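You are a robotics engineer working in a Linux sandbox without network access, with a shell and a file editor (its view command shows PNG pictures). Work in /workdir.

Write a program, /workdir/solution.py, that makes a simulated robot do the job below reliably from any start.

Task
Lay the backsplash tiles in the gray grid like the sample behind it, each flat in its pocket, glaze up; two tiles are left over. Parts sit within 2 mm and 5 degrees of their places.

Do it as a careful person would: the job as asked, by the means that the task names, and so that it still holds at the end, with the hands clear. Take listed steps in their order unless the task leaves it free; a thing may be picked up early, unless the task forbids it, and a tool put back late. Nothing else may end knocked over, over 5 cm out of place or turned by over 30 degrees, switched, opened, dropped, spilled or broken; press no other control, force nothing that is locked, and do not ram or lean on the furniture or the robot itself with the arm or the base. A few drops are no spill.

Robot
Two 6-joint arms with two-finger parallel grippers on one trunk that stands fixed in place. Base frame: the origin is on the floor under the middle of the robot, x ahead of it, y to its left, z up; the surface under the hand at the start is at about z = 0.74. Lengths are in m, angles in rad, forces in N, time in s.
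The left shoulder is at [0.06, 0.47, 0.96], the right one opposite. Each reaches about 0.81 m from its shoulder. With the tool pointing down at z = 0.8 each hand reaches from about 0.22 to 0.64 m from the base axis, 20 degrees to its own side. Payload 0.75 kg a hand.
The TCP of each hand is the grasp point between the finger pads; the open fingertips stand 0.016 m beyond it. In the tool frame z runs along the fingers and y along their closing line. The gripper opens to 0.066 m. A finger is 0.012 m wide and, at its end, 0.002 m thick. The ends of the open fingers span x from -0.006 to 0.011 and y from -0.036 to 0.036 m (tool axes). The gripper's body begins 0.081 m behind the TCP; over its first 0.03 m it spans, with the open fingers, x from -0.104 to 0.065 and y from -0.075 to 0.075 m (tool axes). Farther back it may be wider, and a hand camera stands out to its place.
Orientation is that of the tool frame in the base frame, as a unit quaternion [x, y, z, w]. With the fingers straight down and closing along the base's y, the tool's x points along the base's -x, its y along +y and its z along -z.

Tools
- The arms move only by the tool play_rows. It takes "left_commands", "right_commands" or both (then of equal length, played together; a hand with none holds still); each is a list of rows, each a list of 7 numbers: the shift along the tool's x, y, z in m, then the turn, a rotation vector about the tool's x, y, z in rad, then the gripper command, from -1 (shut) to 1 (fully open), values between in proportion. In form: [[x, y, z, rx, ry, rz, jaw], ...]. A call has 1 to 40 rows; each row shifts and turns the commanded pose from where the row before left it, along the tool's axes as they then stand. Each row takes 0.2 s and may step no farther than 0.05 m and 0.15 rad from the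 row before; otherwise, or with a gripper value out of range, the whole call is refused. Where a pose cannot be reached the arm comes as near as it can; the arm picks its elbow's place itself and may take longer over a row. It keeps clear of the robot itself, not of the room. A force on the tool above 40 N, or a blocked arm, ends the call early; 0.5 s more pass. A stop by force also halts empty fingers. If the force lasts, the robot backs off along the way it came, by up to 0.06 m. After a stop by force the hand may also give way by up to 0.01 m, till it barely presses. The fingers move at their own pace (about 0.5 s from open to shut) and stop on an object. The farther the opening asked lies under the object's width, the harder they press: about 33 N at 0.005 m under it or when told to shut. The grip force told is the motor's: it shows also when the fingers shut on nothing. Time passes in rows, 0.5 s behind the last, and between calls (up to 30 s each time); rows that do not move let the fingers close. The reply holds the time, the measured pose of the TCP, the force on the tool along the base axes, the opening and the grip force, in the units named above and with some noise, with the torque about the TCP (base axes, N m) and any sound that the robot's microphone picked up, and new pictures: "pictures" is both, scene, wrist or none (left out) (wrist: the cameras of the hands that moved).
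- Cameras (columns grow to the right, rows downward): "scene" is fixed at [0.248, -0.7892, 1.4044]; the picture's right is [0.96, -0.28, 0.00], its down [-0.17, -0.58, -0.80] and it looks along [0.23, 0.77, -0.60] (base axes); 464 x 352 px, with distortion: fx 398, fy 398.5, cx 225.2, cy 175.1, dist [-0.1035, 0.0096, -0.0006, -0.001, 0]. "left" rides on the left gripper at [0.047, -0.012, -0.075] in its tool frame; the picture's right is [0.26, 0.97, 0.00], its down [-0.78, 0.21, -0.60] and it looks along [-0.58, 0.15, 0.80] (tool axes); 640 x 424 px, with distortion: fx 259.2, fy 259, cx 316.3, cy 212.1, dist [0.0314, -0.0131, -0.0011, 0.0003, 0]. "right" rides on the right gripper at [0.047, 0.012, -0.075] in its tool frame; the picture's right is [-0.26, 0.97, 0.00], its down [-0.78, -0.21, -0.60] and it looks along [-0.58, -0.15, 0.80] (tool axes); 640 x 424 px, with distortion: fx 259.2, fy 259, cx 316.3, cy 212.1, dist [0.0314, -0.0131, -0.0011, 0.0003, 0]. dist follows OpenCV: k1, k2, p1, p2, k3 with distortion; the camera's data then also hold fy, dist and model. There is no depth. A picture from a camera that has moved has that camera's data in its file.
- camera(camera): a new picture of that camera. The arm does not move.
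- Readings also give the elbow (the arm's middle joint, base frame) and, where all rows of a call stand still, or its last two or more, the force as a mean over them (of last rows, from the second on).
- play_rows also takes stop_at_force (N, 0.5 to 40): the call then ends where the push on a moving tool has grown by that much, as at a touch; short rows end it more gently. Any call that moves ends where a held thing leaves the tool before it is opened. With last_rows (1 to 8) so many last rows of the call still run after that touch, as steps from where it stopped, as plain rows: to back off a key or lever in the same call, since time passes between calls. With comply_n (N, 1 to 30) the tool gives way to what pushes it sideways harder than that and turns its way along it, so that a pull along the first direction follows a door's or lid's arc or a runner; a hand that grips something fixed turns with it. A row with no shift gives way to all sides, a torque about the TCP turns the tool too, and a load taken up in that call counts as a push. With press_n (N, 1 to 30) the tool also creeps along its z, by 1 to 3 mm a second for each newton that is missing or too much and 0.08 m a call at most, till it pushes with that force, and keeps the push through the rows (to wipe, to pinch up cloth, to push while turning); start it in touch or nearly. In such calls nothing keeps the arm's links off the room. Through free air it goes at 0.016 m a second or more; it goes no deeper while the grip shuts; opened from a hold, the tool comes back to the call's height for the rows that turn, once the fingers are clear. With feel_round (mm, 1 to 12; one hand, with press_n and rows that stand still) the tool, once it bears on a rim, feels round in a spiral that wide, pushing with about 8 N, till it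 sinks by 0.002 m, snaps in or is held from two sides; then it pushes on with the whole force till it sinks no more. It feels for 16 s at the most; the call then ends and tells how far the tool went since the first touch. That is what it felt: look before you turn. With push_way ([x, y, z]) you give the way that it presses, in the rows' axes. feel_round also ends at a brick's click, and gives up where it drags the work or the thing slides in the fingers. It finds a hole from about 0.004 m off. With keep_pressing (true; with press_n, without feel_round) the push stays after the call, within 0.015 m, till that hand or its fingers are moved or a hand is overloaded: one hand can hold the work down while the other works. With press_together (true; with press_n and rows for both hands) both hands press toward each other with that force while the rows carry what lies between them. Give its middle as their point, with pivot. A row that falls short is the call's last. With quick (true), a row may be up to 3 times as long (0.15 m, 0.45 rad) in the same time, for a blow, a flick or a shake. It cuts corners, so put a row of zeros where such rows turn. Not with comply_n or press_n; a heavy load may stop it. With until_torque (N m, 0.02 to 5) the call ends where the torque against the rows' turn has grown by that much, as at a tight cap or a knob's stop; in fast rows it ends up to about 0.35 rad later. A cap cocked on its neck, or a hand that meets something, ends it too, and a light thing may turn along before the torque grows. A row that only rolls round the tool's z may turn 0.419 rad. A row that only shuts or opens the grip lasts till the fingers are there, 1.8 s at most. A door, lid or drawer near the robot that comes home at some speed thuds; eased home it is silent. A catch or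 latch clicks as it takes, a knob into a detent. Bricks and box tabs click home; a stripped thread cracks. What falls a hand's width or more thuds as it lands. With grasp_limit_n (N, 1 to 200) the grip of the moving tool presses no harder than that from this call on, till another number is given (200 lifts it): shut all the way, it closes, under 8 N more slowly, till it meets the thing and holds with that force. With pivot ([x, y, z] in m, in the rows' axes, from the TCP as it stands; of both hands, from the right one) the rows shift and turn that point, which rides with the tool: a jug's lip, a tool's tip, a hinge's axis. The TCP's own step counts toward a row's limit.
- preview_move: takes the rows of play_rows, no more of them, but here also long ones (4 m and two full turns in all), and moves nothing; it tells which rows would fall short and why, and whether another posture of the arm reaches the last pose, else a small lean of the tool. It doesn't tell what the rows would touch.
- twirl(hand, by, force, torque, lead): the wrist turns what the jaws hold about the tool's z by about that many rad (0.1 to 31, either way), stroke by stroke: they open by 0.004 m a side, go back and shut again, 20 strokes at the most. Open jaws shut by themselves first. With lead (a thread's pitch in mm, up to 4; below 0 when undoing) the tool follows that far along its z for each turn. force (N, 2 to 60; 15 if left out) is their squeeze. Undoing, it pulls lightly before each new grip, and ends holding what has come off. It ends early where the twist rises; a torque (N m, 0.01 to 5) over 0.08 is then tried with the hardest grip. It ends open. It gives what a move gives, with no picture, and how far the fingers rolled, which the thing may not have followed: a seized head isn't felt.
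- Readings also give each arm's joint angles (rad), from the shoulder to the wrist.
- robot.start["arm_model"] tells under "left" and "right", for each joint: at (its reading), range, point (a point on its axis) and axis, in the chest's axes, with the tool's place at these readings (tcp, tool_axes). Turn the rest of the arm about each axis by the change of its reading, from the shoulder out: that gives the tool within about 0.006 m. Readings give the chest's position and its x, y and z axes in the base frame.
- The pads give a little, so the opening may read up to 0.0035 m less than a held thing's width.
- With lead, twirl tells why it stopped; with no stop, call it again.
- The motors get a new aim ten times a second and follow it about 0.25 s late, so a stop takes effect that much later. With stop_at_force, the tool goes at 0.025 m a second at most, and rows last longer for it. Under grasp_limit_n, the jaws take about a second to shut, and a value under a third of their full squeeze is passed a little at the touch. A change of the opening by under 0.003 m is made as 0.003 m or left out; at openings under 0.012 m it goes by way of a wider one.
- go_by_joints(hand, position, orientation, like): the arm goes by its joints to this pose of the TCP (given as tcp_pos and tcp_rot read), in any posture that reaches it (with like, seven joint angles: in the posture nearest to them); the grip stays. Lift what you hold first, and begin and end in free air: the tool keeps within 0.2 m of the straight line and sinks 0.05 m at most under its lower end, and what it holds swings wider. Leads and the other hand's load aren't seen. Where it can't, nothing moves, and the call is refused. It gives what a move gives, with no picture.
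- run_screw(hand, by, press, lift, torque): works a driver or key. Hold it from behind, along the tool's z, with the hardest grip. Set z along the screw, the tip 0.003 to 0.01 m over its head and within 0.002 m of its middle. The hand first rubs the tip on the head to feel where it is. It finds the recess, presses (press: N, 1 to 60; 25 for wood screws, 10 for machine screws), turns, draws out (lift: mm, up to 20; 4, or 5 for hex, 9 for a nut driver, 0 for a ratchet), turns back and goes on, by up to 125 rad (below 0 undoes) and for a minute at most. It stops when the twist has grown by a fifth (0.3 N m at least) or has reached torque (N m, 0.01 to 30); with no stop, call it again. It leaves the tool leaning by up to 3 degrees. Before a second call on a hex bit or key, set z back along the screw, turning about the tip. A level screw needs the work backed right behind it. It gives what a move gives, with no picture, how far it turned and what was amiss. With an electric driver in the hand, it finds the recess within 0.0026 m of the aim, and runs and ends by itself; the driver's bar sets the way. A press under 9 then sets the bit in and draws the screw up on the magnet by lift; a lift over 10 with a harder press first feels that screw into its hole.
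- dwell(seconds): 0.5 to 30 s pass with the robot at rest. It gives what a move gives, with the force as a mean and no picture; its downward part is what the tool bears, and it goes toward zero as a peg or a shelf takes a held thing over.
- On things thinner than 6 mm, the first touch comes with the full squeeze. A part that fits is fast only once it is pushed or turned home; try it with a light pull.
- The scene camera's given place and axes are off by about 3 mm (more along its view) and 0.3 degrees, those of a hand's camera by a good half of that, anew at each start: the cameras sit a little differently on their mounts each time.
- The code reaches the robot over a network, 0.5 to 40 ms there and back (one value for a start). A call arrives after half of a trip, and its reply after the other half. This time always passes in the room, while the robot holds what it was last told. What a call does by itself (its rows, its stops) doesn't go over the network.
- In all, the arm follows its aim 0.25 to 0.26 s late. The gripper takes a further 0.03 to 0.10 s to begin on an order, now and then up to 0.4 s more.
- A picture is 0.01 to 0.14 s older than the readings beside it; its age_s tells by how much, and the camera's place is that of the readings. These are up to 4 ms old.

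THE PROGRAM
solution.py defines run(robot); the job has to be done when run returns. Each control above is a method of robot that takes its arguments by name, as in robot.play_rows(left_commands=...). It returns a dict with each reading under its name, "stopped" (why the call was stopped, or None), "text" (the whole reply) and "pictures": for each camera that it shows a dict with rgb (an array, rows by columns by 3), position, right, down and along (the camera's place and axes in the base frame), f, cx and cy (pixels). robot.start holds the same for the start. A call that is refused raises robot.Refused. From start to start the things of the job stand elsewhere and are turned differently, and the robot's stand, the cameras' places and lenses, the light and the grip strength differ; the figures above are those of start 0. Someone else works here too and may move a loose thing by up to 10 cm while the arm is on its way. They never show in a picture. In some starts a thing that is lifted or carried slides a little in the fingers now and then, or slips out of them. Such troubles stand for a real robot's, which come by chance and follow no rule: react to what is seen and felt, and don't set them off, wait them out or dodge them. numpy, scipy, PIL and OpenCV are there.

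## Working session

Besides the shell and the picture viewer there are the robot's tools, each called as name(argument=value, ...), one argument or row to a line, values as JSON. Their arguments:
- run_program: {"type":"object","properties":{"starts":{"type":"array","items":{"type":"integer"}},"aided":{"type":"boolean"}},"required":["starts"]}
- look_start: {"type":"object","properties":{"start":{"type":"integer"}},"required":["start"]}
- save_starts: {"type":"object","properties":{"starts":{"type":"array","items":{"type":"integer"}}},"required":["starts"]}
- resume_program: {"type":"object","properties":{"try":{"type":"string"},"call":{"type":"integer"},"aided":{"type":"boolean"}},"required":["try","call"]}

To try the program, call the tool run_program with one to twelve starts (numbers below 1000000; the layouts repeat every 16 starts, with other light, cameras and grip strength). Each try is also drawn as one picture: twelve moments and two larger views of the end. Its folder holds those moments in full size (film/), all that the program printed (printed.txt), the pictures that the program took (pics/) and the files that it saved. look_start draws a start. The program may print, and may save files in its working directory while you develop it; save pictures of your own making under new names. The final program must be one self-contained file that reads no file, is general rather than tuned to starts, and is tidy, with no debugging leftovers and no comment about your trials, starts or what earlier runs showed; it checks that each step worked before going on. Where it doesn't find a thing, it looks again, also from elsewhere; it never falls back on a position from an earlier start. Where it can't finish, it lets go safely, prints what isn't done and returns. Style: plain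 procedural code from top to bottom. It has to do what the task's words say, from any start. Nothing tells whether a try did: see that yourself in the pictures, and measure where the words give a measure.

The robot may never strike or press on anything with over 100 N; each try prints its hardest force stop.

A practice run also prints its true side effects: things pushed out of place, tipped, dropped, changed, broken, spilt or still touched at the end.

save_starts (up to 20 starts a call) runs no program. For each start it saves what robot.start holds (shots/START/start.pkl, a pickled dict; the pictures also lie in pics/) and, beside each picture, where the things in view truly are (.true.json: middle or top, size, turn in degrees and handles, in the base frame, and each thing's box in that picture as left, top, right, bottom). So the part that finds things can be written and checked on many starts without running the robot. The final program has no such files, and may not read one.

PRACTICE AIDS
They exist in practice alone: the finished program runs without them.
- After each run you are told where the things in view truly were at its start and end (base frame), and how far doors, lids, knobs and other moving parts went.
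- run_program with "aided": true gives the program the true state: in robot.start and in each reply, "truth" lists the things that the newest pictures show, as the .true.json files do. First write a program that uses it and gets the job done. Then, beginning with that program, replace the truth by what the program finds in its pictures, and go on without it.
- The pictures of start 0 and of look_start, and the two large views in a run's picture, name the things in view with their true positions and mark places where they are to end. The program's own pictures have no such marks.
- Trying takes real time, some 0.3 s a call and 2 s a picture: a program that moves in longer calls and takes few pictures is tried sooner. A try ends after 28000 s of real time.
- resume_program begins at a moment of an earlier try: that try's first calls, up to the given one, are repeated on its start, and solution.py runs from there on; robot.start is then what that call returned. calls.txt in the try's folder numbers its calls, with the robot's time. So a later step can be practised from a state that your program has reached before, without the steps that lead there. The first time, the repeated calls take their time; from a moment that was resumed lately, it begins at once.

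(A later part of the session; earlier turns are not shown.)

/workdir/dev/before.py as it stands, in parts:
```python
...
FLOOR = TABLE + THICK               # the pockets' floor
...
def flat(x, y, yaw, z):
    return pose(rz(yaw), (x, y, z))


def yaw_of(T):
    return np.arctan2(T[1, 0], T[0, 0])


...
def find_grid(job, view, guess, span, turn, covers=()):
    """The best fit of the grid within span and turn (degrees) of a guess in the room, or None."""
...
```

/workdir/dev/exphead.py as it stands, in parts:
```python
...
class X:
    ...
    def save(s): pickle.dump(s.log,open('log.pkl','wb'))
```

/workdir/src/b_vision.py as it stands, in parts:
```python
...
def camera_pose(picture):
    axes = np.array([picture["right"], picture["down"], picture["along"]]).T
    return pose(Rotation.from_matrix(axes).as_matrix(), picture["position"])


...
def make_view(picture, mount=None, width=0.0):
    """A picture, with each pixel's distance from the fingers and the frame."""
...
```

View /tmp/m132.png

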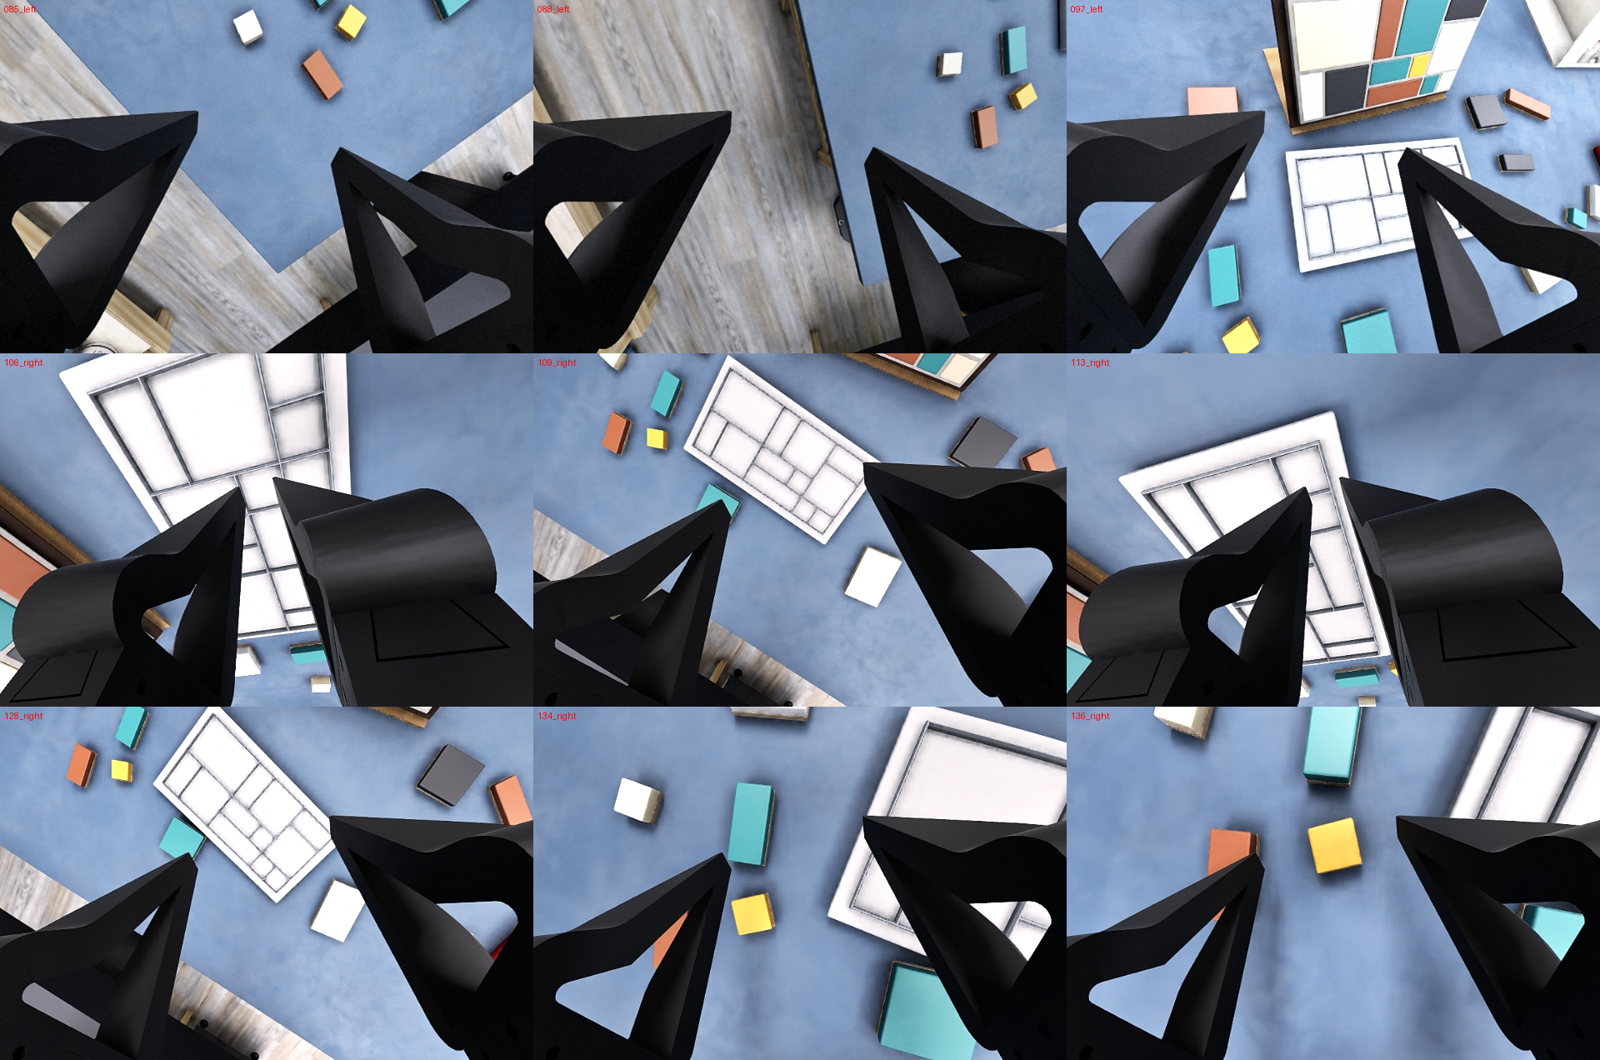

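```bash
cd /workdir && cat dev/S.py | head -60; cat runs/030_start132/pics/109_right.json; sed -n '/^def look(/,/^def /p' solution.py; sed -n '/^def find_grid/,/^def /p' solution.py
```

```text
import glob,pickle,json,sys,time
for _f in sorted(glob.glob('/workdir/src/[a-y]_*.py')): exec(compile(open(_f).read(),_f,'exec'))
np.set_printoptions(precision=4,suppress=True,linewidth=180)
from lib import sheet,plot
def truth(s):
    th={}
    for c in ['scene','left','right']:
        for t in json.load(open(f'/workdir/shots/{s}/pics/000_{c}.true.json'))['things']: th[t['name']]=t
    return th
def start(s): return pickle.load(open(f'/workdir/shots/{s}/start.pkl','rb'))
def tcp(r,h): return pose(Rotation.from_quat(r[h+'_tcp_rot']).as_matrix(),r[h+'_tcp_pos'])
def rgb(e): return e['rgb'] if e['rgb'].ndim==3 else cv2.imdecode(e['rgb'],1)
def trace(*a):pass
def log(r): return pickle.load(open(glob.glob(f'/workdir/runs/{r}*/log.pkl')[0],'rb'))
def logview(e):
    v=make_view(dict(e['view'],rgb=rgb(e)),e['mount'],e['width']);v['pose']=e['view']['pose'];v['q']=e['view']['q'];return v
def outline(im,v,T,half,col=(0,0,255),k=1,o=(0,0)):
    P=np.array([[1,1,0],[1,-1,0],[-1,-1,0],[-1,1,0]])*np.r_[half,0];u=(project(v,carry(inv(v['pose'])@T,P))-o+.5)*k-.5
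    cv2.polylines(im,[(u*16).round().astype(np.int32)],True,col,1,cv2.LINE_AA,4)
{"position": [0.5487, -0.1598, 1.0612], "right": [0.4914, -0.8571, -0.1549], "down": [-0.8294, -0.5147, 0.217], "along": [-0.2657, 0.0218, -0.9639], "f": 259.2, "cx": 316.3, "cy": 212.1, "fy": 259.0, "dist": [0.0314, -0.0131, -0.0011, 0.0003, 0], "model": "radial", "age_s": 0.05}def look(job, arm):
    """A new picture from this hand's camera, with the camera's true place."""
    reply = job["robot"].play_rows(**{arm["hand"] + "_commands": [[0, 0, 0, 0, 0, 0, arm["jaw"]]]}, pictures="wrist")
    take_readings(job, reply)
    return dict(make_view(reply["pictures"][arm["hand"]], arm["mount"], arm["width"]), arm=arm, q=arm["q"], pose=camera_at(arm))


# ---------------------------------------------------------------- calibration
def calibrate(job):
def find_grid(job, view, guess, span, turn, covers=()):
    """The best fit of the grid within span and turn (degrees) of a guess in the room, or None."""
    shades = {tile["pocket"]: tile["shade"] for tile in job["tiles"] if tile["laid"]}
    turns = np.radians(np.arange(-turn, turn + 1, 4))
    fits = [fit_grid(view, T, [0.03] * 3 + [0.15] * 3, (10, 8, 6, 6, 4, 4, 3, 2, 2, 2), list(shades), covers)
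            for T in search_grid(view, inv(view["pose"]) @ guess, span, turns, 3 if turn < 30 else 6, shades)]
    best = max(fits, key=lambda fit: fit["count"])
    return best if best["count"] > 100 and best["share"] > 0.68 else None


# ---------------------------------------------------------------- room for the hand
DEPTH = 0.004           # the fingertips hold a tile this far below its top
CARRY = 0.782           # the lowest point of hand and load between places
TILTS = (0.05, 0.15, 0.25, 0.33, 0.4, 0.47, 0.54, 0.6)
# How much wider than a tile the fingers open, the margin that they then keep from other things, and the cost.
GAPS = ((0.014, 0.003, 0), (0.007, 0.001, 1), (0.0025, -0.0005, 2))
BODY = np.array([[x, y, -0.081] for x in (-0.104, -0.06, -0.02, 0.02, 0.065) for y in np.linspace(-0.075, 0.075, 7)]
                + [[0.07, y, -0.058] for y in (-0.04, 0, 0.04)]
                + [[x, y, -0.15] for x in (-0.09, 0, 0.07) for y in (-0.07, 0, 0.07)])
PLATE = pose(p=(0, 0, 0.835)), np.array([0.21, 0.7])        # the robot's base plate
FINGER_POINTS = np.vstack(FINGER + [FINGER_EDGES[:, 1]])


def both_fingers(points, opening):
```

```bash
cd /workdir && sed -n '/^def make_view/,/^def /p;/^def new_arm/,/^def /p' solution.py | head -70; ls shots | tr '\n' ' '
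```

```text
def make_view(picture, mount=None, width=0.0):
    """A picture, with each pixel's distance from the fingers and the frame."""
    view = {key: picture[key] for key in ("f", "fy", "cx", "cy", "dist")}
    view["colour"] = picture["rgb"].astype(np.float32)
    view["gray"] = view["colour"].mean(2)
    view["vivid"] = view["colour"] @ np.float32([[0.33, -1, -0.5], [0.33, 0, 1], [0.33, 1, -0.5]])
    free = np.ones(view["gray"].shape, np.uint8)
    free[[0, -1]] = free[:, [0, -1]] = 0
    for hull in FINGER if mount is not None else []:
        for side in (-1, 1):
            pixels = project(view, carry(inv(mount), (hull + [0, width / 2, 0]) * [1, side, 1]))
            cv2.fillConvexPoly(free, cv2.convexHull(pixels.round().astype(np.int32)), 0)
    view["free"] = cv2.distanceTransform(free, cv2.DIST_L2, 3)
    return view


def edges_in_picture(view, T, points, along, across):
def new_arm(start, hand):
    nominal = inv(read_pose(start, hand)) @ camera_pose(start["pictures"][hand])
    return dict(hand=hand, jaw=1.0, aim=None, offsets=np.zeros(6), camera=nominal, mount=nominal, nominal=nominal,
                lag={1: -BAND.copy(), -1: BAND.copy()}, load=0.0, held=None)


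def camera_at(arm, q=None):
0 1 10 11 12 13 14 15 2 3 4 5 6 7 8 9 
```

```bash
cd /workdir/dev && cat > t41.py <<'E'
from S import *
from PIL import Image
d='/workdir/runs/030_start132/pics/'
job=dict(tiles=[])
for n in ['000_right','012_right','016_right','020_right','028_right','060_left','064_left','068_left','097_left','109_right','128_right']:
    j=json.load(open(d+n+'.json')); j['rgb']=np.array(Image.open(d+n+'.png').convert('RGB'))
    v=make_view(j); v['pose']=camera_pose(j)
    f=find_grid(job,v,flat(0.56,-0.1,-np.pi/2,FLOOR),0.2,180)
    if not f: print(n,None); continue
    G=v['pose']@f['pose']
    print(n,G[:3,3],round(np.degrees(yaw_of(G)),1),f['count'])
E
python t41.py
```

```text
000_right None
012_right [ 0.5791 -0.0982  0.7527] -93.1 546
016_right [ 0.5801 -0.1029  0.7509] -93.3 333
020_right [ 0.5807 -0.1033  0.7559] -92.7 420
028_right [ 0.5824 -0.1026  0.7506] -93.4 331
060_left [ 0.5777 -0.1028  0.7475] -91.1 195
064_left [ 0.579  -0.0974  0.7434] -90.4 146
068_left None
097_left None
109_right [ 0.5416 -0.0794  0.752 ] -93.8 541
128_right [ 0.5184 -0.097   0.7521] -103.9 533
```

```bash
cd /workdir && cat > dev/last.py <<'E'
import sys,glob
from PIL import Image, ImageDraw
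runs=sorted(glob.glob(f'/workdir/runs/{sys.argv[1]}_start*'),key=lambda r:int(r.split('start')[-1]))
back=int(sys.argv[2]) if len(sys.argv)>2 else 1
W,H=640,424
im=Image.new('RGB',(W*3,H*((len(runs)+2)//3)))
for i,r in enumerate(runs):
    p=sorted(glob.glob(r+'/pics/*.png'),key=lambda s:int(s.split('/')[-1].split('_')[0]))[-back]
    a=Image.open(p).convert('RGB')
    ImageDraw.Draw(a).text((5,5),r.split('/')[-1]+' '+p.split('/')[-1],fill=(255,0,0))
    im.paste(a,((i%3)*W,(i//3)*H))
im.save('/tmp/last.png')
E
python dev/last.py 030 1
```

```text
(no output)
```

View /tmp/last.png

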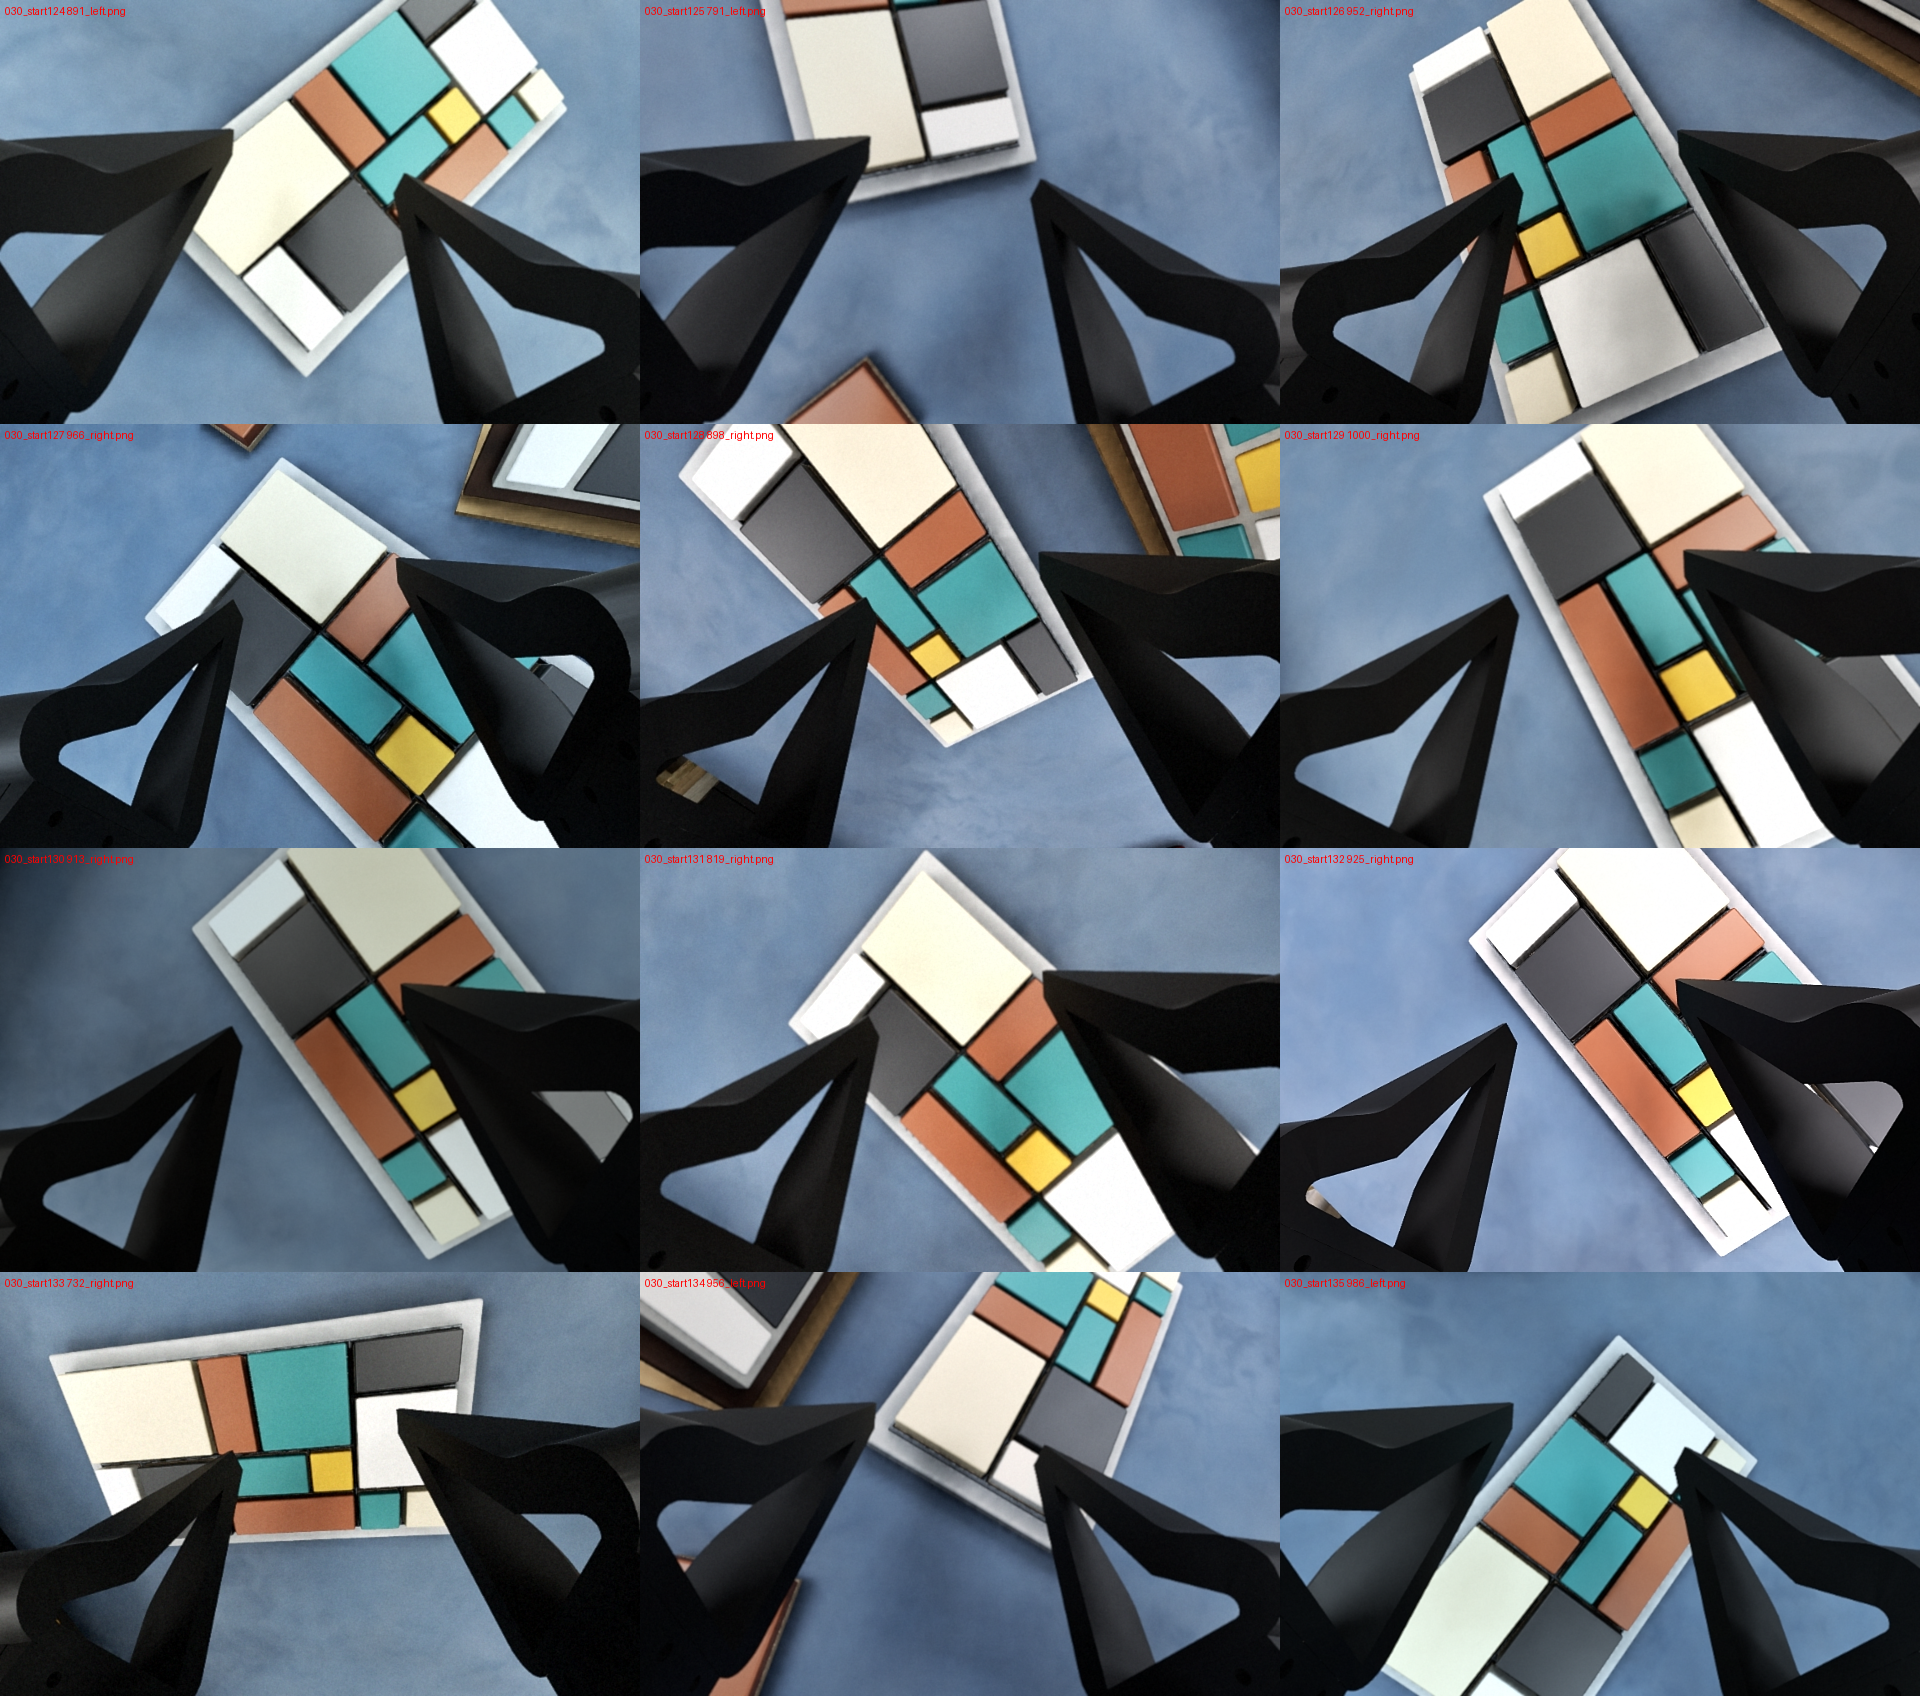

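```bash
cd /workdir && cat > dev/last2.py <<'E'
import sys,glob,json
import numpy as np,cv2
from PIL import Image, ImageDraw
runs=sorted(glob.glob(f'/workdir/runs/{sys.argv[1]}_start*'),key=lambda r:int(r.split('start')[-1]))
W,H=480,320
im=Image.new('RGB',(W*4,H*((len(runs)+3)//4)))
for i,r in enumerate(runs):
    p=sorted(glob.glob(r+'/film/*.png'))[-1]
    a=Image.open(p).convert('RGB')
    A=np.array(a).astype(int)
    # centre on the yellow tiles' lowest blob
    m=((A[...,0]>A[...,2]+70)&(A[...,1]>A[...,2]+60)&(A[...,1]>0.72*A[...,0])).astype(np.uint8)
    t=((A[...,1]>A[...,0]+25)&(abs(A[...,1]-A[...,2])<22)).astype(np.uint8)
    ys,xs=np.nonzero(t)
    cx,cy=np.median(xs),np.median(ys)
    s=a.size[0]/464
    c=a.crop((int(cx-75*s),int(cy-50*s),int(cx+75*s),int(cy+50*s))).resize((W,H),Image.LANCZOS)
    ImageDraw.Draw(c).text((5,5),r.split('/')[-1]+str(a.size),fill=(255,0,0))
    im.paste(c,((i%4)*W,(i//4)*H))
im.save('/tmp/last2.png')
E
python dev/last2.py 030
```

```text
(no output)
```

View /tmp/last2.png

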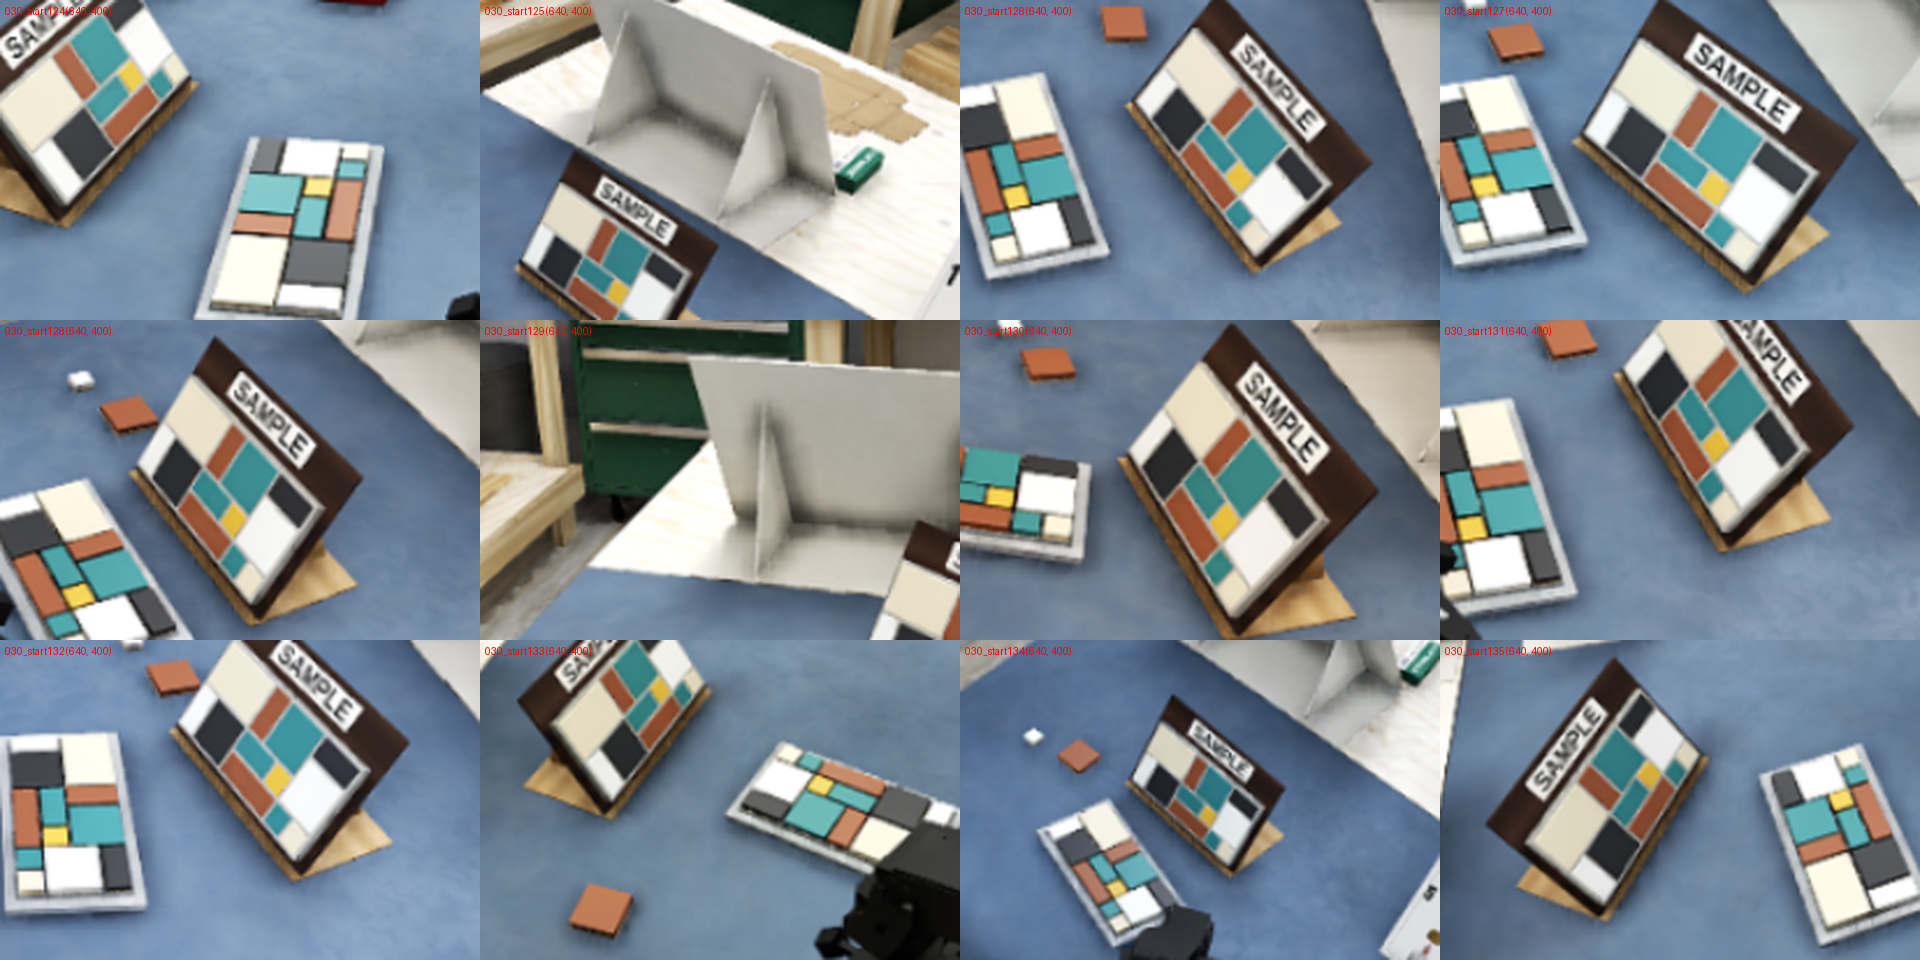

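```bash
cd /workdir && python - <<'E'
import glob
from PIL import Image
im=Image.new('RGB',(1920,400+424))
for i,s in enumerate((125,129,134)):
    im.paste(Image.open(sorted(glob.glob(f'runs/030_start{s}/film/*.png'))[-1]).convert('RGB'),(640*i,0))
    ps=sorted(glob.glob(f'runs/030_start{s}/pics/*.png'),key=lambda s:int(s.split('/')[-1].split('_')[0]))
    im.paste(Image.open(ps[-3]).convert('RGB'),(640*i,400))
im.save('/tmp/x.png')
E
```

```text
(no output)
```

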